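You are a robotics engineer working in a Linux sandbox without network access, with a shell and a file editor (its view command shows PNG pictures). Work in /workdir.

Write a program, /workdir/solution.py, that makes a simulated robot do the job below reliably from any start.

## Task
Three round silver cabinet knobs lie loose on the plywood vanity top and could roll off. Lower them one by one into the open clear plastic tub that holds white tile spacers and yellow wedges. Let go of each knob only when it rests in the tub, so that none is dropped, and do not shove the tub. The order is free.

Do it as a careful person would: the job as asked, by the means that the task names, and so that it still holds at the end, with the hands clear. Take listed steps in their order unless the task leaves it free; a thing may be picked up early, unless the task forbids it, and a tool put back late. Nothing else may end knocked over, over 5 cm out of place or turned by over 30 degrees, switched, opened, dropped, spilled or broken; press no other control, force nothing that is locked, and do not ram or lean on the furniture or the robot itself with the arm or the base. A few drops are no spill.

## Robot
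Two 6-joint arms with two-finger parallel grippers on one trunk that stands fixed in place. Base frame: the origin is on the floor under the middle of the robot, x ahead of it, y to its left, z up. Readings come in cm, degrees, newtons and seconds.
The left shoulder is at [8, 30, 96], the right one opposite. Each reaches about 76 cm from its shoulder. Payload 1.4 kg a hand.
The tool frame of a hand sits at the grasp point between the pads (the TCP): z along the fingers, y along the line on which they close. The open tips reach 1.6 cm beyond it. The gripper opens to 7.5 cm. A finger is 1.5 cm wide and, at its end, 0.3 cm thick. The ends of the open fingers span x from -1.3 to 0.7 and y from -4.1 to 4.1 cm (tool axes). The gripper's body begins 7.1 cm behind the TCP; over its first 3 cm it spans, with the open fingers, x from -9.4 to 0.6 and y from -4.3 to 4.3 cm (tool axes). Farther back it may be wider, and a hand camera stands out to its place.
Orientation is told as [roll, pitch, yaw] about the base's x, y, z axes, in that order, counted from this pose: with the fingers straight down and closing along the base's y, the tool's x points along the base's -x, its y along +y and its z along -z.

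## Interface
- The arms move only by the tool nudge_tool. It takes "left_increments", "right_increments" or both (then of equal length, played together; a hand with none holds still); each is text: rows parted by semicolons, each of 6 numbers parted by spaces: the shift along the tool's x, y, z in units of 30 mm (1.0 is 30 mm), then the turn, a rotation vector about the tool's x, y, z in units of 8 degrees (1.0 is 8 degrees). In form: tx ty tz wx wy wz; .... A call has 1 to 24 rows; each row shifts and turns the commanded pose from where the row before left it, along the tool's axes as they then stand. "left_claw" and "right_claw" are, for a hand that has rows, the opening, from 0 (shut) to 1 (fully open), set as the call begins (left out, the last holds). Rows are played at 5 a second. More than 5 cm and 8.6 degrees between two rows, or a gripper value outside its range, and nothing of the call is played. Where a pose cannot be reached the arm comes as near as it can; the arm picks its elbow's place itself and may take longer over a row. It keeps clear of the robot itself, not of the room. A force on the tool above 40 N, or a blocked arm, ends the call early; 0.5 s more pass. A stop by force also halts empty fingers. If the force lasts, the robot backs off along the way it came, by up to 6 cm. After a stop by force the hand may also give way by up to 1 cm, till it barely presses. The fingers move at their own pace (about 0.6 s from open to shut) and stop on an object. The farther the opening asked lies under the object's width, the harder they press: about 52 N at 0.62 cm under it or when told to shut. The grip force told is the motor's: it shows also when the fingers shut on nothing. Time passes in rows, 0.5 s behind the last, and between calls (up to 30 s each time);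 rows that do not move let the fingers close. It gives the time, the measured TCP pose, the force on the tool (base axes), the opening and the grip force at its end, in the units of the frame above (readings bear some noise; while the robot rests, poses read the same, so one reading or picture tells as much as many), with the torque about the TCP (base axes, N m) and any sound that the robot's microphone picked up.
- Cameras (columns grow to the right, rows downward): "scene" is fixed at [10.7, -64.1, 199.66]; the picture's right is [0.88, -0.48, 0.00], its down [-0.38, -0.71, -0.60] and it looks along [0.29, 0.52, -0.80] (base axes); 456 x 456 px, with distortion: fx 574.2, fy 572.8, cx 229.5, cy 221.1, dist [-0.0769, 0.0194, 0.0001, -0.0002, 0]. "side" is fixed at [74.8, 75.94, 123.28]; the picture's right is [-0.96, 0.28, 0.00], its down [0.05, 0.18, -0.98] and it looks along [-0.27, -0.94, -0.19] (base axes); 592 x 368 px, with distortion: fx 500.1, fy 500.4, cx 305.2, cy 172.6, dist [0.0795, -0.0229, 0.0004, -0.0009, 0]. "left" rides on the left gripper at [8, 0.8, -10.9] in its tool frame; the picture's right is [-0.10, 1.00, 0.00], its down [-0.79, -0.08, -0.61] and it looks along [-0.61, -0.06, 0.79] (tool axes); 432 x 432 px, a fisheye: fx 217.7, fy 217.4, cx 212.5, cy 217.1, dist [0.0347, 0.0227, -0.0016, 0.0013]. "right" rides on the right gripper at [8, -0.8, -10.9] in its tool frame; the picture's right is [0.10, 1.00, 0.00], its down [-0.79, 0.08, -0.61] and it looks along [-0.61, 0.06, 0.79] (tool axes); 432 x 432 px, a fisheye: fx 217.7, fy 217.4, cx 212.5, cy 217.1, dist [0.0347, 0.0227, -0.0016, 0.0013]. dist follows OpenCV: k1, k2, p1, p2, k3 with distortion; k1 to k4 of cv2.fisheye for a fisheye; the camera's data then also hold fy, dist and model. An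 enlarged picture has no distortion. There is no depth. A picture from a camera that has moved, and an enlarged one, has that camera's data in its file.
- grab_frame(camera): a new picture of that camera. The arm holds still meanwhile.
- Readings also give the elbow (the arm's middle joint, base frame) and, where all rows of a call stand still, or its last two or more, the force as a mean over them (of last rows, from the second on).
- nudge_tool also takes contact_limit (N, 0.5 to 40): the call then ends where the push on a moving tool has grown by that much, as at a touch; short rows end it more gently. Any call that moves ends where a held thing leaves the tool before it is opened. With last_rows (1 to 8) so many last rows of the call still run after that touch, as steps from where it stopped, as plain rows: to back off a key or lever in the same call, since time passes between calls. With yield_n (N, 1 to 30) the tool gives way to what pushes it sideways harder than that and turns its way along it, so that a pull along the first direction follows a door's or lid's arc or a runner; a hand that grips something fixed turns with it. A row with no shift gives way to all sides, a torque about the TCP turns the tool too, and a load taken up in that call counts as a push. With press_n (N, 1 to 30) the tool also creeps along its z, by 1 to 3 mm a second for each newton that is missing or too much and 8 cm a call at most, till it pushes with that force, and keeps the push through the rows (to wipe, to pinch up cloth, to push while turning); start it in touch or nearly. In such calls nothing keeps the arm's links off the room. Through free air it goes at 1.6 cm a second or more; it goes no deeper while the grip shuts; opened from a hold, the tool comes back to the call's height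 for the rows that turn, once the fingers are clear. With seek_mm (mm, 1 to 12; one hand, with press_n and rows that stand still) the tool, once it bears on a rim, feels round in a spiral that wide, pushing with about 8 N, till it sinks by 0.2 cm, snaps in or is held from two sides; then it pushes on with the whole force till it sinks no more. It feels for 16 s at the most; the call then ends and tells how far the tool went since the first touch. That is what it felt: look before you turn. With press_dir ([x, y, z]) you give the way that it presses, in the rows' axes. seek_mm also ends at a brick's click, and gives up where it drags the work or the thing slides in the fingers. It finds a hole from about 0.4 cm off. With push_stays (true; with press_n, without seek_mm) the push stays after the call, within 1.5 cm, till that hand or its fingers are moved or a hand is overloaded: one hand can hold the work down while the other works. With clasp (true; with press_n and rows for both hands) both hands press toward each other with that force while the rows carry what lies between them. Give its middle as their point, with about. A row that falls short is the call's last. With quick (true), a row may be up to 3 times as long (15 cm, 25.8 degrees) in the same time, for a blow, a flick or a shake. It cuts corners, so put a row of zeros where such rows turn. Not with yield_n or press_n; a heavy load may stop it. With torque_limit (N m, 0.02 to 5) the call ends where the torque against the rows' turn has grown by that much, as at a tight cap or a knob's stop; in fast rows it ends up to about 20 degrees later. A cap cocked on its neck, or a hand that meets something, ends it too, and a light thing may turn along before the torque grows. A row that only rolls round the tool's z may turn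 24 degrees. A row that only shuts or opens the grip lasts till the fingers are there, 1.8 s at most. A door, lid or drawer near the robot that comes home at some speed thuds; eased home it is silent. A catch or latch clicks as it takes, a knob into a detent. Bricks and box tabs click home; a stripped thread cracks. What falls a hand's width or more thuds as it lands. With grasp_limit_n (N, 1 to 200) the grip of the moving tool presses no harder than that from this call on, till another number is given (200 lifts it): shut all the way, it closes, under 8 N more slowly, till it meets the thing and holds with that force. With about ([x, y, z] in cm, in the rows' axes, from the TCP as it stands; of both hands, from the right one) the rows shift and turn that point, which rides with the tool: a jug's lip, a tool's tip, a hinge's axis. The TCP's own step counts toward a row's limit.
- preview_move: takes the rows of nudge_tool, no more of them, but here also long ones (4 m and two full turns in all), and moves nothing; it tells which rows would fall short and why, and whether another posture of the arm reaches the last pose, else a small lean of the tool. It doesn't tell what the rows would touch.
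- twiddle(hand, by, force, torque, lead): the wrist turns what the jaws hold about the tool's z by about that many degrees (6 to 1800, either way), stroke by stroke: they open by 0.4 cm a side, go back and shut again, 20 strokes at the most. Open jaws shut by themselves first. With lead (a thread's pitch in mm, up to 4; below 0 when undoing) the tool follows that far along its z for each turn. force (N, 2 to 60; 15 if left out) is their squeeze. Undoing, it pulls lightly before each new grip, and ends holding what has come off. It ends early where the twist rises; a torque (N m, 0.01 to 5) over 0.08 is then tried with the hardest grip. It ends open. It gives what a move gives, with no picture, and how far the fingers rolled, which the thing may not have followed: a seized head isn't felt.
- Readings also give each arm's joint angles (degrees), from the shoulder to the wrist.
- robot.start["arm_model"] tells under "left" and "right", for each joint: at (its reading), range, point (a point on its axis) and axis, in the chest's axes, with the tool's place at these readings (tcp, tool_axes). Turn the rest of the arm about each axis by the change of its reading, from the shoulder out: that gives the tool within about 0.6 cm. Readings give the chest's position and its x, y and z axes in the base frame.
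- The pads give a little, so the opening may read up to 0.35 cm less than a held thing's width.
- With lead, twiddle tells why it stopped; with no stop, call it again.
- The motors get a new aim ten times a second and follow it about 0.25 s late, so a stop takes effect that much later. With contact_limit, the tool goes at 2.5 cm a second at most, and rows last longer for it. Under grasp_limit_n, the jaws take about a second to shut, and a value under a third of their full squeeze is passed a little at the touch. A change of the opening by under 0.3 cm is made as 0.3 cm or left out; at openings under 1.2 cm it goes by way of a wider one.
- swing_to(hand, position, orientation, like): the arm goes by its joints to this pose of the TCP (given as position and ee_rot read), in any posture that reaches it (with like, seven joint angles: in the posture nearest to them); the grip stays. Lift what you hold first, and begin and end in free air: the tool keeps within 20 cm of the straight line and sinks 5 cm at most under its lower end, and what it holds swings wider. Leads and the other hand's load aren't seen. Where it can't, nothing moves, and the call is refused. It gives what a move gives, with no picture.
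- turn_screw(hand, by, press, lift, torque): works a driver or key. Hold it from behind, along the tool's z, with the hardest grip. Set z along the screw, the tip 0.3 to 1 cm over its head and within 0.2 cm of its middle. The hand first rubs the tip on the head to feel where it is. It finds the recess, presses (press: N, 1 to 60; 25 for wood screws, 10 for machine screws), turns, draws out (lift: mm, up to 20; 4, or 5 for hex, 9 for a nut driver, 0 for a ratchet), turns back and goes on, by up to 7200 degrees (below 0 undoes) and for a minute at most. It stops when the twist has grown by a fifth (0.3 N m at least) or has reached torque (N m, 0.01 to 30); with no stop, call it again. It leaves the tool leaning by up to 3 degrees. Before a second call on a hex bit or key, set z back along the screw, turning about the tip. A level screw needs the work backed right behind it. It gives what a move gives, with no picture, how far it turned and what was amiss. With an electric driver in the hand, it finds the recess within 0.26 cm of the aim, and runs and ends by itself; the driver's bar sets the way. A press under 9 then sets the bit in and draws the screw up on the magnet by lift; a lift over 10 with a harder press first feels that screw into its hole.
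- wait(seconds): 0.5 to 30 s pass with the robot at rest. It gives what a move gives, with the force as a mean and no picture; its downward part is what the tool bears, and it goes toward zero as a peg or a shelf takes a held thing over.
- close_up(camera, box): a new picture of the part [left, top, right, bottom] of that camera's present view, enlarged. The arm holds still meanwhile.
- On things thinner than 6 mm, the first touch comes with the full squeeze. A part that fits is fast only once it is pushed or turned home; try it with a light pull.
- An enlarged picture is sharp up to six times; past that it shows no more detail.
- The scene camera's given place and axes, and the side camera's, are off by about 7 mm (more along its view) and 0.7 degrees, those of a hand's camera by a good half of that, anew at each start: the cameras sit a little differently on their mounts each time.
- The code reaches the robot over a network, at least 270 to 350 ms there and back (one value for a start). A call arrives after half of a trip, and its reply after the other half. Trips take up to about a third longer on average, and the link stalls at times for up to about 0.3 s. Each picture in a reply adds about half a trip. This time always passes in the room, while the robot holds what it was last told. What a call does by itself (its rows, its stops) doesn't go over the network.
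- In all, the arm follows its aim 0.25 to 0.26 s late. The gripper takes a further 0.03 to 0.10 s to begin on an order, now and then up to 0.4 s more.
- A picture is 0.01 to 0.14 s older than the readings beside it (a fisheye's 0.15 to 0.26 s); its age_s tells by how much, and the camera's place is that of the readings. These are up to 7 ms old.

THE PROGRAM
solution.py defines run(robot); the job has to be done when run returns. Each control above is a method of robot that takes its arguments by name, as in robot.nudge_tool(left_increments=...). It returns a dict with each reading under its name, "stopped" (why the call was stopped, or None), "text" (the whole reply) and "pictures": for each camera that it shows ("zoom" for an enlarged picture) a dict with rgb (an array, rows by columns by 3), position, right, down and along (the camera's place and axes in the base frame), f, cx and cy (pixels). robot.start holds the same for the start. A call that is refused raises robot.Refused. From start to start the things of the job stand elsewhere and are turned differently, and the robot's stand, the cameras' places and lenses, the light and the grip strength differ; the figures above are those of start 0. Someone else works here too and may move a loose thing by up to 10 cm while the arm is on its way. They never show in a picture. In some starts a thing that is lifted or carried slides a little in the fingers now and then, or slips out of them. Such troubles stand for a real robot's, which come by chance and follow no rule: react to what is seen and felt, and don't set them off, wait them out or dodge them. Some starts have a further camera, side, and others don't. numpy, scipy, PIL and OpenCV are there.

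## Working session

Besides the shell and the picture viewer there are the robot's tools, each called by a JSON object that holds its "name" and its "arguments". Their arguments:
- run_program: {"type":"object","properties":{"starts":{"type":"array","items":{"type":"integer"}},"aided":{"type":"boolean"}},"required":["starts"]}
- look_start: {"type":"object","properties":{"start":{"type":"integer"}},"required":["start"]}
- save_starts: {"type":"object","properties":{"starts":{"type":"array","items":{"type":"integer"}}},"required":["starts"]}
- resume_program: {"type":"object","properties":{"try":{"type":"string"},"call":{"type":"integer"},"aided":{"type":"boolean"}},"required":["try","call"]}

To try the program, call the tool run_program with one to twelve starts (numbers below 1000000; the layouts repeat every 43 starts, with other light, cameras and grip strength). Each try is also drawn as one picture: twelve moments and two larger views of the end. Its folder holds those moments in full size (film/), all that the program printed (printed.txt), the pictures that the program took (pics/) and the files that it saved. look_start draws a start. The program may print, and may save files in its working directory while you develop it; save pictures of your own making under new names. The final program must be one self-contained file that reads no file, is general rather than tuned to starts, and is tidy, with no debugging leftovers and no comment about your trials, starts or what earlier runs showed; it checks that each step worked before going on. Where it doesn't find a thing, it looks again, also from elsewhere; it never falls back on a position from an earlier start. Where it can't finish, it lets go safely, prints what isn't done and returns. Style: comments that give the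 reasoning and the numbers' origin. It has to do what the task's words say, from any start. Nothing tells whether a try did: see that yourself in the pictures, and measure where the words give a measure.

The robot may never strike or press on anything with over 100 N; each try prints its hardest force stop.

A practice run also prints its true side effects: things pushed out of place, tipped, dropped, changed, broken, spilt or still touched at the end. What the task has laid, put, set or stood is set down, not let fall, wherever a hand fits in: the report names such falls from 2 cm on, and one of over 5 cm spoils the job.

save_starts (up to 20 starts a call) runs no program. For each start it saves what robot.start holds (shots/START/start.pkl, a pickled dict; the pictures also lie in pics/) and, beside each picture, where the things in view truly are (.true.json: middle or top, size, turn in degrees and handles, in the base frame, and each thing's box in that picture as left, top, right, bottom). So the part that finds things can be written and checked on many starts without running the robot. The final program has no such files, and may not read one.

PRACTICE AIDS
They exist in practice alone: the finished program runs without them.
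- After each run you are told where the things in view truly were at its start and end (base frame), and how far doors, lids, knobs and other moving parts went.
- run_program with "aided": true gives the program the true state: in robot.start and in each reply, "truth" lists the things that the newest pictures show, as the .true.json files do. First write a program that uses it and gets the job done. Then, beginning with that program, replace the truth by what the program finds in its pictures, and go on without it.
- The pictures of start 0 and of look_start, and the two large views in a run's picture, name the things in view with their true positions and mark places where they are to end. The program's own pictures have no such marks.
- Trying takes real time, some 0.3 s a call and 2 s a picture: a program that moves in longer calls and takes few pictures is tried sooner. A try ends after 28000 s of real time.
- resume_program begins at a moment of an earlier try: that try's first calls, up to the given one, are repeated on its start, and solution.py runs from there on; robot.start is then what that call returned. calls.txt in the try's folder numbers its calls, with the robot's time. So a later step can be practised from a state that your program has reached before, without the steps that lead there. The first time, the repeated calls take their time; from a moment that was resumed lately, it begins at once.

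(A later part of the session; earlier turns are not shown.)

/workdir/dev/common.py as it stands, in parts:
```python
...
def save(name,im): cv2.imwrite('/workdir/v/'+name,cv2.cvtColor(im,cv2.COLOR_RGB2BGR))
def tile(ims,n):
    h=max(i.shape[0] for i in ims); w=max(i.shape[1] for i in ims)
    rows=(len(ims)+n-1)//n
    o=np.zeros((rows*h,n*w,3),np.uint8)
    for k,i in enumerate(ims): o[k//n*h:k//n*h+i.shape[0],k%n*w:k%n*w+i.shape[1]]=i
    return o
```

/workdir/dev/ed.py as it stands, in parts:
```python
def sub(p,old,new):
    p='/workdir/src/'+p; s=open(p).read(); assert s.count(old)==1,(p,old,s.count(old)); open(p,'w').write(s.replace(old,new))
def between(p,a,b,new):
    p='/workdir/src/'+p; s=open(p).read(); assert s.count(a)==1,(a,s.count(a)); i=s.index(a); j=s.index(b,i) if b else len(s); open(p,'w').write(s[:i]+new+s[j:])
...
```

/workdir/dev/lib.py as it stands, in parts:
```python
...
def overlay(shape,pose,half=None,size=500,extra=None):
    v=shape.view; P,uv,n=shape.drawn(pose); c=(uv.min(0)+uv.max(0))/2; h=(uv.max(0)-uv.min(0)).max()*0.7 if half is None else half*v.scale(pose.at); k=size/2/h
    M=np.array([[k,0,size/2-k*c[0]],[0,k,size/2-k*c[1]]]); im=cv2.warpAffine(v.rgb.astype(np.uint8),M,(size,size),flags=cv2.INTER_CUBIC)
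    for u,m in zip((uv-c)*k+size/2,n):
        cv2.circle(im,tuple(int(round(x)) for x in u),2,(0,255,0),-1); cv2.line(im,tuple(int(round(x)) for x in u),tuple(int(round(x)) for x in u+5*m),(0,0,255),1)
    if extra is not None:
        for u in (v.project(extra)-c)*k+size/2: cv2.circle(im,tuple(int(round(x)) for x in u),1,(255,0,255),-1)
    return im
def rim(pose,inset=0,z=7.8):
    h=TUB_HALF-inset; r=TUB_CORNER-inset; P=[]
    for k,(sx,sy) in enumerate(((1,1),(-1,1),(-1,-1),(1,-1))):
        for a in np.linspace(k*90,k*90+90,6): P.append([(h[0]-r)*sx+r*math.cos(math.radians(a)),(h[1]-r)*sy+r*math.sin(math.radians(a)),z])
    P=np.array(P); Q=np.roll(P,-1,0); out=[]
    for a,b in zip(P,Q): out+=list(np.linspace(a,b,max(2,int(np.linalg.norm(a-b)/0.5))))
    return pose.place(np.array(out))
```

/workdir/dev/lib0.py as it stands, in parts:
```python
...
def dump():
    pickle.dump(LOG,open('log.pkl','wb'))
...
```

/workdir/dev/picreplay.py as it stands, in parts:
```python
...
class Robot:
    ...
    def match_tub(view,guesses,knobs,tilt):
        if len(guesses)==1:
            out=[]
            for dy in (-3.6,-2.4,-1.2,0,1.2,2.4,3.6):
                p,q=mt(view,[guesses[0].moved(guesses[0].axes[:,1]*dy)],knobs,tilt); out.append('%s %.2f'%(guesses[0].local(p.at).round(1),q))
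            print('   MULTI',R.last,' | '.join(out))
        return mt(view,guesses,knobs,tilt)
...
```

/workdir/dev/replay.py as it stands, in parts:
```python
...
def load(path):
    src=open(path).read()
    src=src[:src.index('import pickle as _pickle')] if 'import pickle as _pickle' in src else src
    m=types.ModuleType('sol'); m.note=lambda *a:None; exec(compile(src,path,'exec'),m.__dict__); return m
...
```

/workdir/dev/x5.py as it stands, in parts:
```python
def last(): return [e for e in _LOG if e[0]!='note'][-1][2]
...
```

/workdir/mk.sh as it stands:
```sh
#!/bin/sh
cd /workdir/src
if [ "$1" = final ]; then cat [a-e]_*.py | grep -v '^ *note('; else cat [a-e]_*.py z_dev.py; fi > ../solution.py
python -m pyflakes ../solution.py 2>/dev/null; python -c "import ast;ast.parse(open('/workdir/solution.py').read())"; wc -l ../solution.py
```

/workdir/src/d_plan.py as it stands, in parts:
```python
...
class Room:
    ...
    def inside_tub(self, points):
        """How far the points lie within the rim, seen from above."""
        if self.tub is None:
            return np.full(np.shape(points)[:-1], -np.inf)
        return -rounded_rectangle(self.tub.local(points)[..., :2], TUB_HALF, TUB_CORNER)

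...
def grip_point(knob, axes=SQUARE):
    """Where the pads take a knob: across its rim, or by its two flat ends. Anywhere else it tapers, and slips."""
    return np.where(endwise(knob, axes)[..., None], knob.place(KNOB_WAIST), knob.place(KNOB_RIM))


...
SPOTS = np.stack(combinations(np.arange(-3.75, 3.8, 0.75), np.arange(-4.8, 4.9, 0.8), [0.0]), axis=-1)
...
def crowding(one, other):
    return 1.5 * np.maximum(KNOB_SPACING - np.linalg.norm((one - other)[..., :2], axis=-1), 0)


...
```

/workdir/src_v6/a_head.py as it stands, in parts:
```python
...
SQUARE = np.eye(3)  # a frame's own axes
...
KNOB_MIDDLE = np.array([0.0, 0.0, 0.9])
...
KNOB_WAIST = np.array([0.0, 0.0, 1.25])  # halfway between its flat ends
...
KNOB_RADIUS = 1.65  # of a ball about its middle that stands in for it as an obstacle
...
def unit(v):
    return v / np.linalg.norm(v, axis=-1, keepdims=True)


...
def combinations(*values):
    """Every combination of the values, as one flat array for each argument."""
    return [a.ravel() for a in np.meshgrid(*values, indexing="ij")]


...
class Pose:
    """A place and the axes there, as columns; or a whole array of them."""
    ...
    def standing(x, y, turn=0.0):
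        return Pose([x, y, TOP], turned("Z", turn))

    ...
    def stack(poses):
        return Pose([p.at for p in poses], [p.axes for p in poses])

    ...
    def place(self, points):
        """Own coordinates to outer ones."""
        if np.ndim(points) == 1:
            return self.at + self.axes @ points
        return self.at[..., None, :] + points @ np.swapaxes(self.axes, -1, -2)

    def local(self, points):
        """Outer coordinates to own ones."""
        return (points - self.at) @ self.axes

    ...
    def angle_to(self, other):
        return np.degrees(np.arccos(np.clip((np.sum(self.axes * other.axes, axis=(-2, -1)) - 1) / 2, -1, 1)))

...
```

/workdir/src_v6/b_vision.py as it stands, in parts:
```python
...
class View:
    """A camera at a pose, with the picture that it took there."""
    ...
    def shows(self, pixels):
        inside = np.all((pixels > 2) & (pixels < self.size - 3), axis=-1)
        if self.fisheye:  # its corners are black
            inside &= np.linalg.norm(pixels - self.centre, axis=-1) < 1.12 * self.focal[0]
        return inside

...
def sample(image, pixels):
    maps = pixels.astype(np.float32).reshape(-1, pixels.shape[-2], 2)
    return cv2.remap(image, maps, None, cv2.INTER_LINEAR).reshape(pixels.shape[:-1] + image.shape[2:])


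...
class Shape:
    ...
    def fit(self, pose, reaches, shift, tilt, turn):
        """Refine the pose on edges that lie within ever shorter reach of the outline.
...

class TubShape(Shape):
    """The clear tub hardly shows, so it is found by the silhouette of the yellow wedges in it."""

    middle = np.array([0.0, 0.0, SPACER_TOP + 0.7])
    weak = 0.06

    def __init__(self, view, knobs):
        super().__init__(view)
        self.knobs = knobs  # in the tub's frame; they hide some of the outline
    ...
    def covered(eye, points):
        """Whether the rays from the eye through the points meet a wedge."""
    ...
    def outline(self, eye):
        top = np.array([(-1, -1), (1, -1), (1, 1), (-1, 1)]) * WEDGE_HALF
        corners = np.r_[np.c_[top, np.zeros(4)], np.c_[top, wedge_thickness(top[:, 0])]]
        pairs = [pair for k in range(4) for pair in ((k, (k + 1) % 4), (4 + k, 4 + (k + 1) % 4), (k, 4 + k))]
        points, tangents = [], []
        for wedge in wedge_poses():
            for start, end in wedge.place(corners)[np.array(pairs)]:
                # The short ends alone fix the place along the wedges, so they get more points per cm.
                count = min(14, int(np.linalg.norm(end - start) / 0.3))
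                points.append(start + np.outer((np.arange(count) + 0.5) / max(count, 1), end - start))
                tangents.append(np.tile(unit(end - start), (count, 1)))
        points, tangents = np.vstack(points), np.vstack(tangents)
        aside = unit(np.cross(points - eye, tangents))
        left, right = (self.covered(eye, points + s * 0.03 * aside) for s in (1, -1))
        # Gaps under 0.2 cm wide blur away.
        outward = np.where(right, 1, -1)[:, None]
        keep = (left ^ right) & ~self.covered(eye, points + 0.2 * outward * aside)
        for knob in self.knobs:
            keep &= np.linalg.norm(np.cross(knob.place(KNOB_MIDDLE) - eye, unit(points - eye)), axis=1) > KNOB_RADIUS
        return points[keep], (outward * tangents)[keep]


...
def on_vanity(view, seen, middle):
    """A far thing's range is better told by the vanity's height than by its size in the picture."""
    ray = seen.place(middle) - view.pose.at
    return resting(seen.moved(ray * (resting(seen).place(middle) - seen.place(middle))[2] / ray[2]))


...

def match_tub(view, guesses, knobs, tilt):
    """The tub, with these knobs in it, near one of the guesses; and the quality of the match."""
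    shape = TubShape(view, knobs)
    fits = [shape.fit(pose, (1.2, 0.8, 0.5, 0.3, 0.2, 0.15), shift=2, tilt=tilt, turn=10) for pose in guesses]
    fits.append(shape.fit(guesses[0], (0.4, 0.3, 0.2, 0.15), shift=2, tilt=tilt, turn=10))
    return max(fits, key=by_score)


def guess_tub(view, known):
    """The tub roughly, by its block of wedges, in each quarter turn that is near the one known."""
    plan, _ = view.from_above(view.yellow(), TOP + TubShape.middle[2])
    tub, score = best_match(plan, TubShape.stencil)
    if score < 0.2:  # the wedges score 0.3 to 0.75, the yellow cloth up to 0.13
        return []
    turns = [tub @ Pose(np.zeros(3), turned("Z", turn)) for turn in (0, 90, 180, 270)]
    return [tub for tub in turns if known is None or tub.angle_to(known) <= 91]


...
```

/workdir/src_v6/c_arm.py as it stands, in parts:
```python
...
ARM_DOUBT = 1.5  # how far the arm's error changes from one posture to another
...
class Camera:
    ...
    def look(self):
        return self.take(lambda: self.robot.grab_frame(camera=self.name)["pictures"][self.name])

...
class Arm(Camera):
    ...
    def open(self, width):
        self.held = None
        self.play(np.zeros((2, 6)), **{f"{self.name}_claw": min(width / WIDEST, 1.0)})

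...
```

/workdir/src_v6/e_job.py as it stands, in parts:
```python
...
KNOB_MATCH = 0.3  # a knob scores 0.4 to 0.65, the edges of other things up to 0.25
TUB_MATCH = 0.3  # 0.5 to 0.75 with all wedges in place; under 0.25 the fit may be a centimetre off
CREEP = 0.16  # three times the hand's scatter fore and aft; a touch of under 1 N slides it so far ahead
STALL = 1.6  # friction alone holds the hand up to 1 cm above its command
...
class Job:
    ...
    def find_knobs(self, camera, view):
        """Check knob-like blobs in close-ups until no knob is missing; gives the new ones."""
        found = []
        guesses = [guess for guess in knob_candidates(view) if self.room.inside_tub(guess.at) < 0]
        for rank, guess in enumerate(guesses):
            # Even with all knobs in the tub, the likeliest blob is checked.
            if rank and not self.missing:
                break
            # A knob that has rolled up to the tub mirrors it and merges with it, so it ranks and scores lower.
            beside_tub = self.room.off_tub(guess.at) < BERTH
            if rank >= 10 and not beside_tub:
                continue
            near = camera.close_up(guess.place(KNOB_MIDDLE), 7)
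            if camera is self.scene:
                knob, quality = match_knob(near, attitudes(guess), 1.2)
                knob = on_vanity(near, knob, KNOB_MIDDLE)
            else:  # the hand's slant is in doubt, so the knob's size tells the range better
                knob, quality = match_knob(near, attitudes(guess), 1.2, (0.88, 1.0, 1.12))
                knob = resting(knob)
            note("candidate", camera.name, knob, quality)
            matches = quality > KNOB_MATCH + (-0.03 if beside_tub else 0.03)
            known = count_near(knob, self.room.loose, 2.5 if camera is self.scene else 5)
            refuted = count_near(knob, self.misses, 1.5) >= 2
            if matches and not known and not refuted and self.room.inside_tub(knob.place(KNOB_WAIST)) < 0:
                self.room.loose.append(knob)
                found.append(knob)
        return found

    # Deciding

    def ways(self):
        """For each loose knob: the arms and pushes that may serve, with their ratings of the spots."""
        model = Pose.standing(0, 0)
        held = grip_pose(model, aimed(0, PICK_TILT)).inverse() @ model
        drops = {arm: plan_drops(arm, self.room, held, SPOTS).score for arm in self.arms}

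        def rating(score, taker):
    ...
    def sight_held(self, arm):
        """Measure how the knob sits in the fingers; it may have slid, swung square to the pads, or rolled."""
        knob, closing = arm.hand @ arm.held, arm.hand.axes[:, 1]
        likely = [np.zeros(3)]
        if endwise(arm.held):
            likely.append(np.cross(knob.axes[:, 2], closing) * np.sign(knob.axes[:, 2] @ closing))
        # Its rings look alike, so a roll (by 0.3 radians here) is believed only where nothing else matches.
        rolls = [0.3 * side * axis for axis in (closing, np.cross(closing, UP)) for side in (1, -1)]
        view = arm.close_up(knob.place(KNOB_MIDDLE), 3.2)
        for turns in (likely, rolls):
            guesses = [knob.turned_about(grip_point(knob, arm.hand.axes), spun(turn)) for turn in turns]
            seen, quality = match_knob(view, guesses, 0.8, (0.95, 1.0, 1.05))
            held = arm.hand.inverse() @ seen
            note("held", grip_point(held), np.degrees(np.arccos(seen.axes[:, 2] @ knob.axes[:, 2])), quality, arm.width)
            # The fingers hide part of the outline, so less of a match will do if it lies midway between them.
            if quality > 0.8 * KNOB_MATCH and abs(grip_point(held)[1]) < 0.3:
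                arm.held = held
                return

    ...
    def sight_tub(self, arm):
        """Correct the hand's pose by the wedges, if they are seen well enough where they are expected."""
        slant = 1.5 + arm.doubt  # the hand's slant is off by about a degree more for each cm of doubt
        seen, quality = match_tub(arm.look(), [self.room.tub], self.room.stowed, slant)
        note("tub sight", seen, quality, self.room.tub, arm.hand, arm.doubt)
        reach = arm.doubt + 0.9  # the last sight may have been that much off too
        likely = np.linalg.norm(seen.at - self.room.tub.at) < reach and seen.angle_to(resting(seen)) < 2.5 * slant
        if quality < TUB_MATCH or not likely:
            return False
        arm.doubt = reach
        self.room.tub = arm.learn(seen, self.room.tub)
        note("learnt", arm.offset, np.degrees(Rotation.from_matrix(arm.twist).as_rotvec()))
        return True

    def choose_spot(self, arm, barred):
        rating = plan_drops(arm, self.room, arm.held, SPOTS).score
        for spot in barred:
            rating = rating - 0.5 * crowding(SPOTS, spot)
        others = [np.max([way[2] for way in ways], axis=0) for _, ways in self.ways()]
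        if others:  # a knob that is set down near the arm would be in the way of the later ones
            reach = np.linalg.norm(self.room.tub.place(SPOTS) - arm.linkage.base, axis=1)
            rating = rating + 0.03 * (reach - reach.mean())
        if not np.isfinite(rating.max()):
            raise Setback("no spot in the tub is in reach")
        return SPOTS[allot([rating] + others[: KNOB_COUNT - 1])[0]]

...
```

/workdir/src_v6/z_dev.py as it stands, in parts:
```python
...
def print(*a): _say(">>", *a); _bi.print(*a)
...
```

```bash
cd /workdir; cat src/z_dev.py; cat dev/ed.py dev/pl.sh dev/lib.py; echo ------; cat dev/tb2.py; echo -----; cat dev/tb4.py; echo ----; cat dev/tb5.py; echo; echo ----; cat dev/mktub.py
```

```text
import pickle as _pickle, traceback as _tb, time as _time, builtins as _bi
np.set_printoptions(precision=2, suppress=True, linewidth=200)
_LOG = []
_TXT = open("notes.txt", "w")
def _say(*a): _bi.print(*a, file=_TXT, flush=True)
def print(*a): _say(">>", *a); _bi.print(*a)
def _fmt(a):
    if isinstance(a, Pose):
        z = a.axes[:, 2]
        if z[2] > 0.9: return "<%s yaw%.0f ax%s>" % (a.at, bearing(a.axes[:, 0]), np.degrees(z[:2]).round(1))
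        return "<%s h%.0f t%.1f>" % (a.at, bearing(z), math.degrees(math.acos(np.clip(-z[2], -1, 1))))
    if isinstance(a, (float, np.floating)): return "%.2f" % a
    return str(a)
def note(*args):
    _LOG.append(("note", args[0], [(a.at.copy(), a.axes.copy()) if isinstance(a, Pose) else a for a in args[1:]]))
    _say("   ", *map(_fmt, args))
class _Spy:
    def __init__(self, robot):
        self._r, self.start, self.Refused, self.n = robot, robot.start, robot.Refused, 0
        _LOG.append(("start", {}, robot.start))
    def __getattr__(self, name):
        def call(**kw):
            r = getattr(self._r, name)(**kw); self.n += 1
            _LOG.append((name, kw, r))
            if r.get("pictures") and "truth" in r:
                _say("#%d" % self.n, kw.get("camera"), [(t["name"][:3], t["centre"], t.get("tilt") if "knob" in t["name"] else t.get("yaw")) for t in r["truth"] if "knob" in t["name"] or "tub" in t["name"]])
            elif r.get("pictures"): _say("#%d" % self.n, kw.get("camera"))
            odd = [l for l in r["text"].split("\n") if not l.startswith(("left_", "right_", "chest", "clock", "left joints allow", "right joints allow")) and l.strip()]
            if name == "nudge_tool" and (odd or r.get("stopped")): _say("#%d" % self.n, "TEXT", r.get("clock"), r.get("stopped"), odd)
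            return r
        return call
_run = run
def run(robot):
    try: _run(_Spy(robot))
    except Exception: print("CRASH", _tb.format_exc())
    finally: _pickle.dump(_LOG, open("log.pkl", "wb"))
def sub(p,old,new):
    p='/workdir/src/'+p; s=open(p).read(); assert s.count(old)==1,(p,old,s.count(old)); open(p,'w').write(s.replace(old,new))
def between(p,a,b,new):
    p='/workdir/src/'+p; s=open(p).read(); assert s.count(a)==1,(a,s.count(a)); i=s.index(a); j=s.index(b,i) if b else len(s); open(p,'w').write(s[:i]+new+s[j:])
A,B,C,D,E='a_head.py','b_vision.py','c_arm.py','d_plan.py','e_job.py'
#!/bin/sh
# compact log: truth only when it changes; no candidates unless asked
python - "$@" <<'P'
import sys,re,glob
d=sorted(glob.glob('/workdir/runs/*'+sys.argv[1]))[-1]; skip=sys.argv[2].split(',') if len(sys.argv)>2 else ['candidate','option']
last=set(); n=''
for l in open(d+'/notes.txt'):
    l=l.rstrip()
    m=re.match(r'#(\d+) (scene|left|right|None)(.*)',l)
    if m:
        n=m.group(1); items=re.findall(r"\('(...)', \[(.*?)\], (.*?)\)",m.group(3)); new=[i for i in items if i not in last]
        last|=set(items)
        if new: print('  TRUE',' '.join('%s[%s]%s'%i for i in new))
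        continue
    if 'TEXT' in l and ' None ["' in l and 'out of reach' not in l and 'sound' not in l and l.count('"')<=2 and "joints allow" in l and l.rstrip().endswith(']"]'): continue
    w=l.split()
    if w and w[0] in skip: continue
    print(n,re.sub(r' +',' ',l)[:210])
P
import glob

for _f in ('a_head','b_vision','c_arm','d_plan'): exec(compile(open(f'/workdir/src/{_f}.py').read(),_f,'exec'))
from common import *
np.set_printoptions(precision=2,suppress=True,linewidth=200)
def overlay(shape,pose,half=None,size=500,extra=None):
    v=shape.view; P,uv,n=shape.drawn(pose); c=(uv.min(0)+uv.max(0))/2; h=(uv.max(0)-uv.min(0)).max()*0.7 if half is None else half*v.scale(pose.at); k=size/2/h
    M=np.array([[k,0,size/2-k*c[0]],[0,k,size/2-k*c[1]]]); im=cv2.warpAffine(v.rgb.astype(np.uint8),M,(size,size),flags=cv2.INTER_CUBIC)
    for u,m in zip((uv-c)*k+size/2,n):
        cv2.circle(im,tuple(int(round(x)) for x in u),2,(0,255,0),-1); cv2.line(im,tuple(int(round(x)) for x in u),tuple(int(round(x)) for x in u+5*m),(0,0,255),1)
    if extra is not None:
        for u in (v.project(extra)-c)*k+size/2: cv2.circle(im,tuple(int(round(x)) for x in u),1,(255,0,255),-1)
    return im
def rim(pose,inset=0,z=7.8):
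    h=TUB_HALF-inset; r=TUB_CORNER-inset; P=[]
    for k,(sx,sy) in enumerate(((1,1),(-1,1),(-1,-1),(1,-1))):
        for a in np.linspace(k*90,k*90+90,6): P.append([(h[0]-r)*sx+r*math.cos(math.radians(a)),(h[1]-r)*sy+r*math.sin(math.radians(a)),z])
    P=np.array(P); Q=np.roll(P,-1,0); out=[]
    for a,b in zip(P,Q): out+=list(np.linspace(a,b,max(2,int(np.linalg.norm(a-b)/0.5))))
    return pose.place(np.array(out))
------
"""all local optima for each logged sight: error, edge quality, overlap"""
import sys; sys.path.insert(0,'/workdir/dev')
from lib import *
from multiprocessing import Pool
S=pickle.load(open('/workdir/dev/tubset.pkl','rb'))
def overlap(shape,pose):
    v=shape.view
    px=np.stack(combinations(np.arange(2,v.size[0],4.),np.arange(2,v.size[1],4.)),-1); px=px[v.shows(px)]
    eye=pose.local(v.pose.at); rays=v.rays(px)@pose.axes
    for k in shape.knobs:
        keep=np.linalg.norm(np.cross(k.place(KNOB_MIDDLE)-eye,rays),axis=1)>KNOB_RADIUS; px,rays=px[keep],rays[keep]
    # near the tub
    lo=np.array([-8,-9,0.5]); hi=np.array([8,9,4.5]); a=(lo-eye)/rays; b=(hi-eye)/rays
    near=np.maximum(np.minimum(a,b).max(1),0)<np.maximum(a,b).min(1)
    px,rays=px[near],rays[near]
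    if len(px)==0: return 0,1,1
    c=shape.covered(eye,eye+rays); y=sample(shape.image,px[None])[0]>0.5
    return (c&y).sum()/max((c|y).sum(),1),simple(shape,pose),(y&~c).sum()/max(y.sum(),1)
def simple(shape,pose):
    v=shape.view
    px=4.0*np.argwhere(v.yellow()[::4,::4]>0.6)[:,::-1]
    eye=pose.local(v.pose.at); rays=v.rays(px)@pose.axes
    rays=rays[np.linalg.norm(np.cross(shape.middle-eye,rays),axis=1)<10]
    return 1-shape.covered(eye,eye+rays).sum()/max(len(rays),1)
def job(i):
    s=S[i]
    if s['held'] is None or np.linalg.norm(np.array(s['trueheld'])-s['held'])>3.3: return None
    v=View(s['pic'],Pose(*s['cam'])); shape=TubShape(v,[Pose(*k) for k in s['stowed']]); tub=Pose(*s['tub'])
    true=s['held']-(np.array(s['trueheld'])-s['true'][0])-[0,0,-0.67]
    out=[]
    for dx,dy in ((0,0),(0,-1.2),(0,1.2),(0,-2.4),(0,2.4),(0,-3.6),(0,3.6),(-2,0),(2,0)):
        p,q=shape.fit(tub.moved(tub.axes@[dx,dy,0]),(1.2, 0.8, 0.5, 0.3, 0.2, 0.15),shift=2,tilt=1.5+s['doubt'],turn=10)
        out.append(np.r_[dx,dy,(p.at-true)@tub.axes,q,overlap(shape,p),p.angle_to(resting(p)),(p.at-tub.at)@tub.axes])
    h=unit(s['hand'][1][:,2]*[1,1,0])
    return i,np.array(out),abs(h@tub.axes[:,1])
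if __name__=='__main__':
    with Pool(2) as p: R=[r for r in p.map(job,range(len(S)),8) if r]
    pickle.dump(R,open('/workdir/dev/tb2.pkl','wb'))
-----
import pickle,numpy as np
np.set_printoptions(precision=2,suppress=True,linewidth=200)
R=pickle.load(open('/workdir/dev/tb2.pkl','rb')); S=pickle.load(open('/workdir/dev/tubset.pkl','rb'))
skip={('027_start8',225),('034_start105',179),('041_start20',152),('041_start20',97)}
R=[r for r in R if (S[r[0]]['run'],S[r[0]]['n']) not in skip and S[r[0]]['run'] not in('032_start55','039_start99')]
A=np.array([r[1] for r in R]); side=np.array([r[2] for r in R])
err=np.linalg.norm(A[...,2:4],axis=-1); q=A[...,5]; iou=A[...,6]; simple=A[...,7]; extra=A[...,8]
for name,k in (('endon',side<0.85),('side',side>=0.85)):
    print(name,k.sum())
    good=(err<0.8)&k[:,None]; bad=(err>1.6)&k[:,None]
    for n,v in (('q',q),('1-simple',1-simple),('1-extra',1-extra),('q*iou',q*iou),('q*(1-s)',q*(1-simple)),('q*(1-s)^2',q*(1-simple)**2),('q*(1-e)^2',q*(1-extra)**2)):
        print('  ',n,'good',np.percentile(v[good],[0,1,5,25,50]),'bad',np.percentile(v[bad],[50,75,90,95,99,100]), 'pass .3: %.3f %.3f'%((v[good]>.3).mean(),(v[bad]>.3).mean()))
v=q*iou; b=v[:,:5].argmax(1); i0=np.arange(len(R)); B=A[i0,b]; vb=v[i0,b]; e=err[i0,b]
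print('chosen',np.percentile(e,[50,90,99,100]),(vb<0.3).sum(),(q[:,0]<0.3).sum())
print('gate rejects:')
for i,r in enumerate(R):
    s=S[r[0]]; d=np.linalg.norm(B[i,10:13])
    if vb[i]>0.3 and (d>s['doubt']+0.9 or B[i,9]>2.5*(1.5+s['doubt'])): print(s['run'],s['n'],'side %.1f'%side[i],'doubt %.1f'%s['doubt'],'v %.2f'%vb[i],'err',B[i,2:5],'corr',B[i,10:13],'tilt %.1f'%B[i,9])
print('low:')
for i,r in enumerate(R):
    s=S[r[0]]
    if vb[i]<0.3: print(s['run'],s['n'],'side %.1f'%side[i],len(s['stowed']),'v %.2f'%vb[i],B[i,5:9],'err',B[i,2:5])
----
import sys; sys.path.insert(0,'/workdir/dev')
from lib import *
S=pickle.load(open('/workdir/dev/tubset.pkl','rb')); ims=[]
for a in sys.argv[1:]:
    run,n=a.split(':'); s=[s for s in S if s['run'].endswith(run) and s['n']==int(n)][0]
    v=View(s['pic'],Pose(*s['cam'])); shape=TubShape(v,[Pose(*k) for k in s['stowed']]); p=Pose(*s['seen'])
    im=cv2.resize(v.rgb.astype(np.uint8),None,fx=2,fy=2,interpolation=cv2.INTER_CUBIC)
    for u in shape.drawn(p)[1]: cv2.circle(im,tuple(int(x) for x in 2*u),1,(0,0,255),-1)
    for u in v.project(rim(p)): cv2.circle(im,tuple(int(x) for x in 2*u),1,(255,0,255),-1)
    cv2.putText(im,a,(5,20),0,0.7,(0,255,0),2); ims.append(im[:520]); print(a,s['trueheld'],s['held'],s['true'][0],s['seen'][0])
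save('a.png',tile(ims,2))

----
"""collect logged hand-camera tub sights with truth -> dev/tubset.pkl"""
import sys; sys.path.insert(0,'/workdir/dev')
from lib import *
out=[]
for d in sorted(glob.glob('/workdir/runs/0[2-9]*')):
    if int(os.path.basename(d)[:3])<26 or not os.path.exists(d+'/log.pkl'): continue
    L=pickle.load(open(d+'/log.pkl','rb')); st=L[0][2]
    if 'arm_model' not in st: continue
    class R: start=st
    try: arms={n:Arm(R,n) for n in ('left','right')}
    except Exception as e: print(d,e); continue
    n=0; last=None; held=None; k=0
    for e in L[1:]:
        if e[0]!='note':
            n+=1; last=e
            if e[0]=='nudge_tool': widths={a:e[2][a+'_gripper_width'] for a in arms}
            continue
        if e[1]=='mount': a=arms[e[2][0]]; a.mount=a.told_mount.moved(e[2][2])
        if e[1]=='held': held=e[2][0]
        if e[1]=='tub sight' and len(e[2])==5:
            seen,q,tub,hand,doubt=e[2]; name=last[1]['camera']; r=last[2]
            if 'truth' not in r or name not in arms: continue
            tt=[t for t in r['truth'] if 'tub' in t['name']]; kk=[t for t in r['truth'] if 'knob' in t['name']]
            if not tt: continue
            T=Pose.standing(*tt[0]['centre'][:2],tt[0]['yaw']); hand=Pose(*hand); tub=Pose(*tub)
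            holding=widths[name]<3.5
            hk=min(kk,key=lambda t:np.linalg.norm(np.array(t['centre'])-hand.at)) if holding else None
            stowed=[]
            for t in kk:
                c=np.array(t['centre'])
                if t is not hk and np.all(np.abs(T.local(c)[:2])<TUB_HALF) and c[2]<95.5: stowed.append((T.local(c)-[0,0,1.25],np.eye(3)))
            cam=hand@arms[name].mount
            out.append(dict(run=os.path.basename(d),n=n,pic=r['pictures'][name],cam=(cam.at,cam.axes),tub=(tub.at,tub.axes),seen=seen,q=q,doubt=doubt,hand=(hand.at,hand.axes),stowed=stowed,
                true=(T.at,T.axes),held=hand.place(held) if holding and held is not None else None,trueheld=None if hk is None else hk['centre'],tilt=None if hk is None else hk['tilt'])); k+=1
    print(d,k)
pickle.dump(out,open('/workdir/dev/tubset.pkl','wb')); print(len(out))
```

```bash
cd /workdir/dev && cat > e50.py <<'EOF'
from ed import *
sub(B,'''class TubShape(Shape):''','''def in_line(eye, points, knobs):
    """Whether the rays from the eye through the points meet one of the knobs."""
    misses = [np.linalg.norm(np.cross(knob.place(KNOB_MIDDLE) - eye, unit(points - eye)), axis=-1) for knob in knobs]
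    return np.min(misses, axis=0, initial=np.inf) < KNOB_RADIUS


class TubShape(Shape):''')
sub(B,'''        keep = (left ^ right) & ~self.covered(eye, points + 0.2 * outward * aside)
        for knob in self.knobs:
            keep &= np.linalg.norm(np.cross(knob.place(KNOB_MIDDLE) - eye, unit(points - eye)), axis=1) > KNOB_RADIUS
        return points[keep], (outward * tangents)[keep]
''','''        keep = (left ^ right) & ~self.covered(eye, points + 0.2 * outward * aside) & ~in_line(eye, points, self.knobs)
        return points[keep], (outward * tangents)[keep]

    def overlap(self, pose):
        """0 to 1: how far the wedges at that pose coincide with the yellow, in a box a little wider than the tub."""
        pixels = np.stack(combinations(*[np.arange(2.0, size, 4) for size in self.view.size]), axis=-1)
        eye, rays = pose.local(self.view.pose.at), self.view.rays(pixels) @ pose.axes
        enter, leave = np.sort((np.array([[(-8, -9, 0.5)], [(8, 9, 4.5)]]) - eye) / rays, axis=0)
        counts = (enter.max(axis=1) < leave.min(axis=1)) & self.view.shows(pixels)
        counts &= ~in_line(eye, eye + rays, self.knobs)
        wedge, yellow = self.covered(eye, eye + rays), sample(self.image, pixels[None])[0] > 0.5
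        return np.sum(counts & wedge & yellow) / max(np.sum(counts & (wedge | yellow)), 1)
''')
sub(B,'''    fits.append(shape.fit(guesses[0], (0.4, 0.3, 0.2, 0.15), shift=2, tilt=tilt, turn=10))
    return max(fits, key=by_score)
''','''    fits.append(shape.fit(guesses[0], (0.4, 0.3, 0.2, 0.15), shift=2, tilt=tilt, turn=10))
    # Edges alone also fit one wedge further on; but then a whole wedge is left over.
    return max(((tub, on_edge * shape.overlap(tub)) for tub, on_edge in fits), key=by_score)
''')
sub(E,'''TUB_MATCH = 0.3  # 0.5 to 0.75 with all wedges in place; under 0.25 the fit may be a centimetre off
''','''TUB_MATCH = 0.27  # the wedges score 0.4 to 0.7, a fit that is off by one of them up to 0.25
''')
sub(E,'''        seen, quality = match_tub(arm.look(), [self.room.tub], self.room.stowed, slant)
''','''        # The wedges repeat every 2.4 cm, so the fit also sets out from half and whole steps to either side.
        guesses = [self.room.tub @ Pose([0, aside, 0], SQUARE) for aside in (0, -1.2, 1.2, -2.4, 2.4)]
        seen, quality = match_tub(arm.look(), guesses, self.room.stowed, slant)
''')
sub(E,'''        reach = arm.doubt + 0.9  # the last sight may have been that much off too
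''','''        reach = max(arm.doubt, ARM_DOUBT) + 1.2  # the last sight may have been that much off too
''')
sub(E,'''        for turns in (likely, rolls):
''','''        # The fingers hide part of the outline, so less of a match will do where the knob is likely to be.
        for turns, least in ((likely, 0.8 * KNOB_MATCH), (rolls, 1.1 * KNOB_MATCH)):
''')
sub(E,'''            # The fingers hide part of the outline, so less of a match will do if it lies midway between them.
            if quality > 0.8 * KNOB_MATCH and abs(grip_point(held)[1]) < 0.3:
''','''            if quality > least and abs(grip_point(held)[1]) < 0.3:
''')
sub(E,'''            if matches and not known and not refuted and self.room.inside_tub(knob.place(KNOB_WAIST)) < 0:
                self.room.loose.append(knob)
''','''            if matches and not known and not refuted and not self.shows_in_tub(near, knob):
                self.room.loose.append(knob)
''')
sub(E,'''        return found

    # Deciding
''','''        return found

    def shows_in_tub(self, view, knob):
        """A knob in the tub stands higher, so when it is taken to rest on the vanity it may come out behind the tub."""
        stowed = [self.room.tub @ other for other in self.room.stowed]
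        point = knob.place(KNOB_WAIST)
        return self.room.inside_tub(point) > 0 or in_line(view.pose.at, point, stowed)

    # Deciding
''')
sub(E,'''            rating = rating - 0.5 * crowding(SPOTS, spot)
''','''            rating = rating - 0.15 * crowding(SPOTS, spot)
''')
EOF
python e50.py && cd .. && ./mk.sh && cat dev/picreplay.py && ls shots && cat dev/common.py
```

```text
1740 ../solution.py
"""picreplay.py RUN drop,list fail,list [solution]: replay an unlogged run from its pictures alone"""
import sys, glob, json, pickle, types, os, cv2, numpy as np, math
sys.path.insert(0,'/workdir/dev')
np.set_printoptions(precision=2, suppress=True, linewidth=200)
run=sys.argv[1]; drop={int(a) for a in sys.argv[2].split(',') if a}; fails=[float(a) for a in sys.argv[3].split(',') if a]
src=''.join(open(f).read() for f in sorted(glob.glob((sys.argv[4] if len(sys.argv)>4 else '/workdir/src_v6')+'/[a-e]_*.py')))
m=types.ModuleType('sol'); exec(compile(src,'sol','exec'),m.__dict__)
def fmt(a):
    if isinstance(a, m.Pose):
        z = a.axes[:, 2]
        if z[2] > 0.9: return "<%s yaw%.0f ax%s>" % (a.at, m.bearing(a.axes[:, 0]), np.degrees(z[:2]).round(1))
        return "<%s h%.0f t%.1f>" % (a.at, m.bearing(z), math.degrees(math.acos(np.clip(-z[2], -1, 1))))
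    if isinstance(a, (float, np.floating)): return "%.2f" % a
    return str(a)
m.note=lambda *a: a[0] not in ('via',) and print(R.last,*map(fmt,a))
files=sorted(glob.glob('/workdir/runs/%s/pics/*.png'%run))
def pic(f):
    p=json.load(open(f[:-3]+'json')); p['rgb']=cv2.imread(f)[...,::-1].copy(); return p
start=pickle.load(open(glob.glob('/workdir/shots/0/start.pkl')[0],'rb')); start=dict(start)
start['pictures']={os.path.basename(f)[4:-4]:pic(f) for f in files if os.path.basename(f).startswith('000')}
s=os.path.join('/workdir/shots',run.split('start')[1],'start.pkl')
if os.path.exists(s): start=pickle.load(open(s,'rb'))
queue=[f for f in files if int(os.path.basename(f)[:3]) not in drop|{0}]
class Stop(BaseException): pass
class Robot:
    class Refused(Exception): pass
    last=0
    def __init__(s): s.start=start
    def next(s,name):
        if not queue: raise Stop
        if queue[0].endswith('scene.png') and name!='scene': raise m.Setback('resync')
        f=queue.pop(0); s.last=int(os.path.basename(f)[:3]); assert f.endswith(name+'.png'),(f,name)
        return {'pictures':{name:pic(f)}}
    def grab_frame(s,camera): return s.next(camera)
    def close_up(s,camera,box):
        if camera=='scene' and sys._getframe(4).f_code.co_name=='stow': return None
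        return s.next('zoom')
R=Robot()
def take(self,shot):
    p=shot(); self.reading=m.View(p).pose@self.told_mount.inverse(); self.command=self.reading
    return m.View(p,self.hand@self.mount)
m.Arm.take=take
def drive(self,command,step): self.command=self.reading=command
m.Arm.drive=drive
def opn(self,w): self.held=None; self.width=w
def shut(self,f): self.width=3.04
m.Arm.open=opn; m.Arm.shut=shut
def descend(self,arm,floor):
    gap=m.lowest_point(arm.hand@arm.held)-floor; arm.shift(-gap*m.UP); print('DESCENDED',fmt(arm.hand),fmt(arm.hand@arm.held),'in tub',self.room.tub.local((arm.hand@arm.held).place(m.KNOB_MIDDLE)), 'stowed',[k.place(m.KNOB_MIDDLE) for k in self.room.stowed],'clear',self.room.clearance(arm,m.Pose.stack([arm.hand]),m.hand_balls(3.8,arm.held)))
    return fails.pop(0)
m.Job.descend=descend
cs=m.Job.choose_spot
def choose_spot(self,arm,barred):
    r=m.plan_drops(arm,self.room,arm.held,m.SPOTS).score; spot=cs(self,arm,barred)
    print('SPOT',spot,'offset',arm.offset)
    if len(self.room.stowed)==2: print(np.maximum(r,-9).reshape(11,13).round(1))
    return spot
m.Job.choose_spot=choose_spot
if os.environ.get('MULTI'):
    st=m.Job.sight_tub; mt=m.match_tub
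    def match_tub(view,guesses,knobs,tilt):
        if len(guesses)==1:
            out=[]
            for dy in (-3.6,-2.4,-1.2,0,1.2,2.4,3.6):
                p,q=mt(view,[guesses[0].moved(guesses[0].axes[:,1]*dy)],knobs,tilt); out.append('%s %.2f'%(guesses[0].local(p.at).round(1),q))
            print('   MULTI',R.last,' | '.join(out))
        return mt(view,guesses,knobs,tilt)
    m.match_tub=match_tub
if os.environ.get('PADS'):
    pads={int(a) for a in os.environ['PADS'].split(',')}
    m.on_pads=lambda k,slack=0: slack>0 or R.last in pads
job=m.Job(R)
oc=job.scene.close_up
job.scene.close_up=lambda p,r: None if sys._getframe(1).f_code.co_name=='stow' else oc(p,r)
try: job.run()
except Stop: pass
0
1
10
11
12
13
14
15
16
17
18
19
2
20
22
25
3
4
5
6
7
8
9
import pickle, json, glob, os, numpy as np, cv2
def load(s):
    d=pickle.load(open(f'/workdir/shots/{s}/start.pkl','rb'))
    th={}
    for f in sorted(glob.glob(f'/workdir/shots/{s}/pics/*.true.json')):
        cam=f.split('_')[-1].split('.')[0]
        th[cam]=json.load(open(f))['things']
    return d,th
def starts():
    return sorted(int(x) for x in os.listdir('/workdir/shots'))
def save(name,im): cv2.imwrite('/workdir/v/'+name,cv2.cvtColor(im,cv2.COLOR_RGB2BGR))
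def tile(ims,n):
    h=max(i.shape[0] for i in ims); w=max(i.shape[1] for i in ims)
    rows=(len(ims)+n-1)//n
    o=np.zeros((rows*h,n*w,3),np.uint8)
    for k,i in enumerate(ims): o[k//n*h:k//n*h+i.shape[0],k%n*w:k%n*w+i.shape[1]]=i
    return o
```

```bash
cd /workdir/dev && cat > tb6.py <<'EOF'
"""scene-camera tub fits from the logs: new match_tub against the logged one and the truth"""
import sys; sys.path.insert(0,'/workdir/dev')
from lib import *
from multiprocessing import Pool
def job(d):
    L=pickle.load(open(d+'/log.pkl','rb')); out=[]; whole=None; last=None; first=True; n=0
    for e in L[1:]:
        if e[0]=='grab_frame' and e[1]['camera']=='scene': whole=e[2]
        if e[0]!='note': last=e; n+=1; continue
        if e[1]=='tub' and e[2][0]=='scene' and whole is not None:
            old=Pose(*e[2][1]); q0=e[2][2]
            v=View(whole['pictures']['scene']); near=View(last[2]['pictures']['zoom'])
            g=guess_tub(v,None if first else known)
            if not g: continue
            tr=last[2].get('truth') or []
            tt=[t for t in tr if 'tub' in t['name']]
            stowed=[]
            if tt:
                T=Pose.standing(*tt[0]['centre'][:2],tt[0]['yaw'])
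                for t in tr:
                    c=np.array(t['centre']) if 'knob' in t['name'] else None
                    if c is not None and np.all(np.abs(T.local(c)[:2])<TUB_HALF) and c[2]<95.5: stowed.append(Pose(T.local(c)-[0,0,1.25],np.eye(3)))
            tub,q=match_tub(near,g,stowed,0.7); tub=on_vanity(near,tub,TubShape.middle)
            if first: known=tub
            out.append((os.path.basename(d),n,first,len(stowed),q0,q,np.linalg.norm(tub.at-old.at),tub.angle_to(old), tub.angle_to(T) if tt else -1, old.angle_to(T) if tt else -1)); first=False
    return out
if __name__=='__main__':
    D=[d for d in sorted(glob.glob('/workdir/runs/0[2-9]*')) if int(os.path.basename(d)[:3])>=26 and os.path.exists(d+'/log.pkl')]
    with Pool(2) as p: R=sum(p.map(job,D,1),[])
    pickle.dump(R,open('tb6.pkl','wb'))
    F=[r for r in R if r[2]]; print(len(F),len(R))
    print('first q old',np.percentile([r[4] for r in F],[0,5,50,100]),'new',np.percentile([r[5] for r in F],[0,5,50,100]))
    for k in (1,2,3): print(k,'q old',np.percentile([r[4] for r in R if r[3]==k],[0,5,50,100]),'new',np.percentile([r[5] for r in R if r[3]==k],[0,5,50,100]))
    for r in R:
        if r[6]>0.3 or r[7]>3 or r[8]>8: print(r[0],r[1],r[2],r[3],np.round(r[4:],2))
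EOF
OMP_NUM_THREADS=1 timeout 550 python tb6.py
```

```text
61 326
first q old [0.34 0.4  0.59 0.78] new [0.24 0.4  0.59 0.75]
1 q old [0.16 0.29 0.5  0.7 ] new [0.13 0.24 0.47 0.66]
2 q old [0.15 0.24 0.45 0.7 ] new [0.11 0.23 0.41 0.67]
3 q old [0.15 0.19 0.39 0.68] new [0.14 0.16 0.32 0.65]
026_start19 292 False 2 [0.23 0.4  0.4  5.27 0.78 4.5 ]
026_start19 345 False 3 [0.2  0.32 0.74 5.9  1.04 4.86]
026_start5 222 False 1 [0.17 0.13 0.3  0.35 8.97 8.62]
026_start5 231 False 1 [0.16 0.13 0.26 0.04 8.68 8.63]
026_start5 341 False 3 [ 0.15  0.15  0.45 11.8   0.72 12.52]
027_start2 127 False 2 [0.23 0.26 0.64 1.64 1.47 0.18]
027_start2 184 False 3 [0.19 0.17 1.   0.39 2.41 2.02]
028_start18 68 False 1 [0.52 0.57 1.29 0.2  0.34 0.14]
028_start18 93 False 1 [0.52 0.56 1.29 0.21 0.34 0.13]
028_start18 118 False 1 [0.54 0.56 1.28 0.18 0.33 0.15]
028_start18 150 False 1 [0.54 0.56 1.28 0.21 0.33 0.12]
028_start18 181 False 1 [0.48 0.41 0.76 0.11 0.72 0.61]
028_start18 248 False 1 [0.47 0.41 0.76 0.11 0.72 0.61]
028_start18 312 False 1 [0.47 0.4  0.76 0.12 0.72 0.6 ]
028_start18 376 False 2 [0.4  0.34 1.22 0.08 0.65 0.57]
028_start18 397 False 2 [0.41 0.34 1.22 0.09 0.65 0.57]
029_start18 3 True 1 [0.47 0.4  0.76 0.08 0.7  0.62]
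029_start18 37 False 1 [0.46 0.39 0.76 0.1  0.69 0.59]
029_start18 106 False 2 [0.45 0.33 0.55 0.42 1.17 0.75]
029_start18 156 False 3 [0.36 0.27 0.47 0.29 0.77 0.48]
030_start18 3 True 1 [0.53 0.55 1.28 0.18 0.33 0.14]
030_start18 63 False 2 [0.47 0.49 1.29 0.16 0.2  0.36]
030_start18 135 False 3 [0.47 0.44 1.24 0.1  0.11 0.21]
031_start18 3 True 1 [0.54 0.55 1.28 0.19 0.33 0.14]
031_start18 67 False 2 [0.46 0.42 1.27 0.02 0.34 0.35]
031_start18 139 False 3 [0.44 0.28 0.43 0.02 0.3  0.28]
032_start43 142 False 2 [ 0.15  0.11  1.66 95.12  1.13 96.25]
032_start43 198 False 3 [ 0.15  0.14  1.61 95.31  1.15 96.45]
032_start48 305 False 3 [0.23 0.22 0.49 5.57 0.85 6.41]
033_start48 3 True 3 [0.34 0.24 0.48 0.17 1.4  1.57]
036_start53 288 False 3 [0.43 0.36 0.48 0.02 0.91 0.89]
039_start102 191 False 1 [0.33 0.13 0.74 1.11 1.29 0.18]
```

```bash
cd /workdir/dev && cat > tb7.py <<'EOF'
import sys; sys.path.insert(0,'/workdir/dev')
from lib import *
ims=[]
for a in sys.argv[1:]:
    run,N=a.split(':'); L=pickle.load(open(glob.glob('/workdir/runs/*'+run)[0]+'/log.pkl','rb')); n=0
    for e in L[1:]:
        if e[0]=='grab_frame' and e[1]['camera']=='scene': whole=e[2]
        if e[0]!='note': last=e; n+=1; continue
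        if e[1]=='tub' and n==int(N):
            old=Pose(*e[2][1]); v=View(whole['pictures']['scene']); near=View(last[2]['pictures']['zoom']); g=guess_tub(v,None)
            tub,q=match_tub(near,g,[],0.7); shape=TubShape(near,[])
            tr=last[2].get('truth'); print(a,old.at,on_vanity(near,tub,TubShape.middle).at,q,[(t['name'],t['centre'],t.get('yaw'),t.get('tilt')) for t in tr if 'tub' in t['name'] or 'knob' in t['name']])
            for p in (old,tub): ims.append(overlay(shape,p,11,500,rim(p)))
save('a.png',tile(ims,2))
EOF
OMP_NUM_THREADS=1 python tb7.py 031_start18:3 039_start102:191
```

```text
031_start18:3 [60.17  0.62 89.6 ] [59.74  1.82 89.6 ] 0.48921939713743096 [('cabinet knob', [62.0, 1.3, 93.9], 23.0, 7), ('clear plastic tub', [58.9, 2.8, 93.5], 111.0, 0), ('cabinet knob', [51.1, -1.0, 90.7], 121.0, 109), ('cabinet knob', [44.2, 9.8, 90.8], -16.0, 0)]
039_start102:191 [64.87 -5.19 89.6 ] [65.23 -4.25 89.6 ] 0.18289265051336573 [('cabinet knob', [55.4, 10.4, 90.9], -86.0, 0), ('clear plastic tub', [66.0, -7.1, 93.5], -15.0, 0), ('cabinet knob', [68.7, -4.2, 93.0], -156.0, 17), ('cabinet knob', [53.7, -5.7, 90.8], 66.0, 0)]
```

View /workdir/v/a.png

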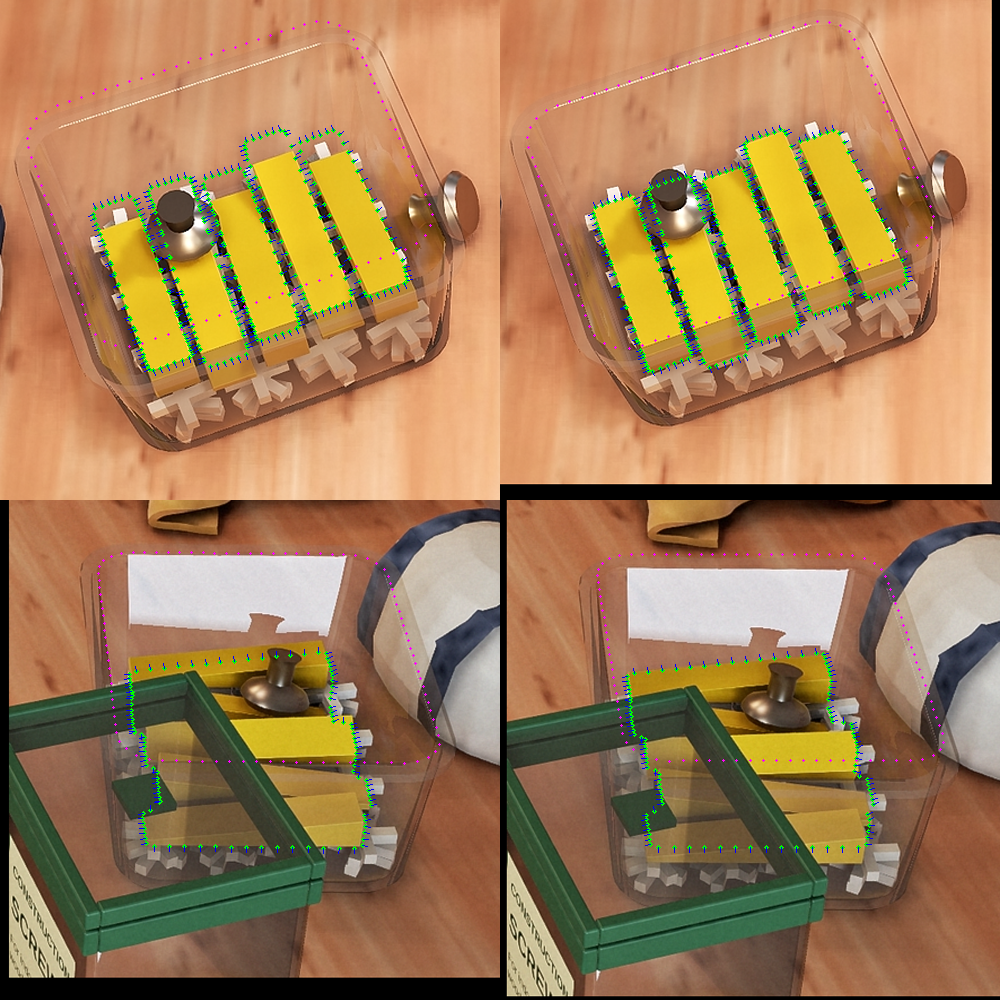

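```bash
cd /workdir/dev && cat > e51.py <<'EOF'
from ed import *
between(B,'def match_tub(view, guesses, knobs, tilt):','def guess_tub','''def match_tub(view, guesses, knobs, tilt):
    """The tub, with these knobs in it, near one of the guesses; and the quality of the match."""
    shape = TubShape(view, knobs)

    def refined(start, reaches=(1.2, 0.8, 0.5, 0.3, 0.2, 0.15)):
        tub, on_edge = shape.fit(start, reaches, shift=2, tilt=tilt, turn=10)
        # Edges alone also fit one wedge further on; but then a whole wedge is left over.
        return tub, on_edge * shape.overlap(tub)

    # The wedges repeat every 2.4 cm, so the fit also sets out from half and whole steps aside.
    steps = [(0, 0), (0, -1.2), (0, 1.2), (0, -2.4), (0, 2.4), (-1.2, 0), (1.2, 0)]
    fits = [refined(guess @ Pose([x, y, 0], SQUARE)) for guess in guesses for x, y in steps]
    return max(*fits, refined(guesses[0], (0.4, 0.3, 0.2, 0.15)), key=by_score)


''')
sub(E,'''        # The wedges repeat every 2.4 cm, so the fit also sets out from half and whole steps to either side.
        guesses = [self.room.tub @ Pose([0, aside, 0], SQUARE) for aside in (0, -1.2, 1.2, -2.4, 2.4)]
        seen, quality = match_tub(arm.look(), guesses, self.room.stowed, slant)
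''','''        seen, quality = match_tub(arm.look(), [self.room.tub], self.room.stowed, slant)
''')
EOF
python e51.py; cat > tb8.py <<'EOF'
import sys,time; sys.path.insert(0,'/workdir/dev')
from lib import *
S=pickle.load(open('/workdir/dev/tubset.pkl','rb')); s=S[100]
v=View(s['pic'],Pose(*s['cam'])); t=time.process_time(); print(match_tub(v,[Pose(*s['tub'])],[],2)[1],time.process_time()-t)
L=pickle.load(open(glob.glob('/workdir/runs/031_start18')[0]+'/log.pkl','rb')); n=0
for e in L[1:]:
    if e[0]=='grab_frame' and e[1]['camera']=='scene': whole=e[2]
    if e[0]!='note': last=e; n+=1; continue
    if e[1]=='tub':
        v=View(whole['pictures']['scene']); near=View(last[2]['pictures']['zoom']); g=guess_tub(v,None); print(near.size)
        t=time.process_time(); print(match_tub(near,g,[],.7)[1],time.process_time()-t); break
import cProfile; cProfile.run('match_tub(near,g,[],.7)',sort='tottime')
EOF
OMP_NUM_THREADS=1 python tb8.py | head -30
```

```text
0.5507514642763741 0.37794345000000007
[456 456]
0.48921939713743096 1.373213947
         786200 function calls in 1.577 seconds

   Ordered by: internal time

   ncalls  tottime  percall  cumtime  percall filename:lineno(function)
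    18526    0.371    0.000    0.371    0.000 {method 'reduce' of 'numpy.ufunc' objects}
      545    0.145    0.000    0.551    0.001 b_vision:320(covered)
      172    0.125    0.001    0.752    0.004 b_vision:333(outline)
      173    0.101    0.001    0.101    0.001 {GaussianBlur}
       29    0.064    0.002    1.167    0.040 b_vision:180(fit)
    21071    0.057    0.000    0.105    0.000 _linalg.py:2623(norm)
      344    0.049    0.000    0.049    0.000 {Sobel}
       29    0.048    0.002    0.048    0.002 {method 'sort' of 'numpy.ndarray' objects}
    10320    0.043    0.000    0.075    0.000 _shape_base_impl.py:1211(tile)
     3585    0.041    0.000    0.086    0.000 a_head:65(turned)
    10320    0.031    0.000    0.038    0.000 numeric.py:910(outer)
      373    0.029    0.000    0.029    0.000 {remap}
     1434    0.027    0.000    0.063    0.000 b_vision:25(project)
     1666    0.025    0.000    0.033    0.000 _polynomial_impl.py:711(polyval)
       29    0.020    0.001    0.039    0.001 b_vision:31(rays)
    10693    0.020    0.000    0.079    0.000 a_head:57(unit)
     1262    0.019    0.000    0.025    0.000 _index_tricks_impl.py:344(__getitem__)
      717    0.013    0.000    0.042    0.000 numeric.py:1556(cross)
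     4360    0.012    0.000    0.012    0.000 a_head:145(local)
    28786    0.012    0.000    0.012    0.000 {method 'reshape' of 'numpy.ndarray' objects}
       29    0.012    0.000    0.405    0.014 b_vision:352(overlap)
    20675    0.011    0.000    0.011    0.000 {built-in method numpy.array}
```

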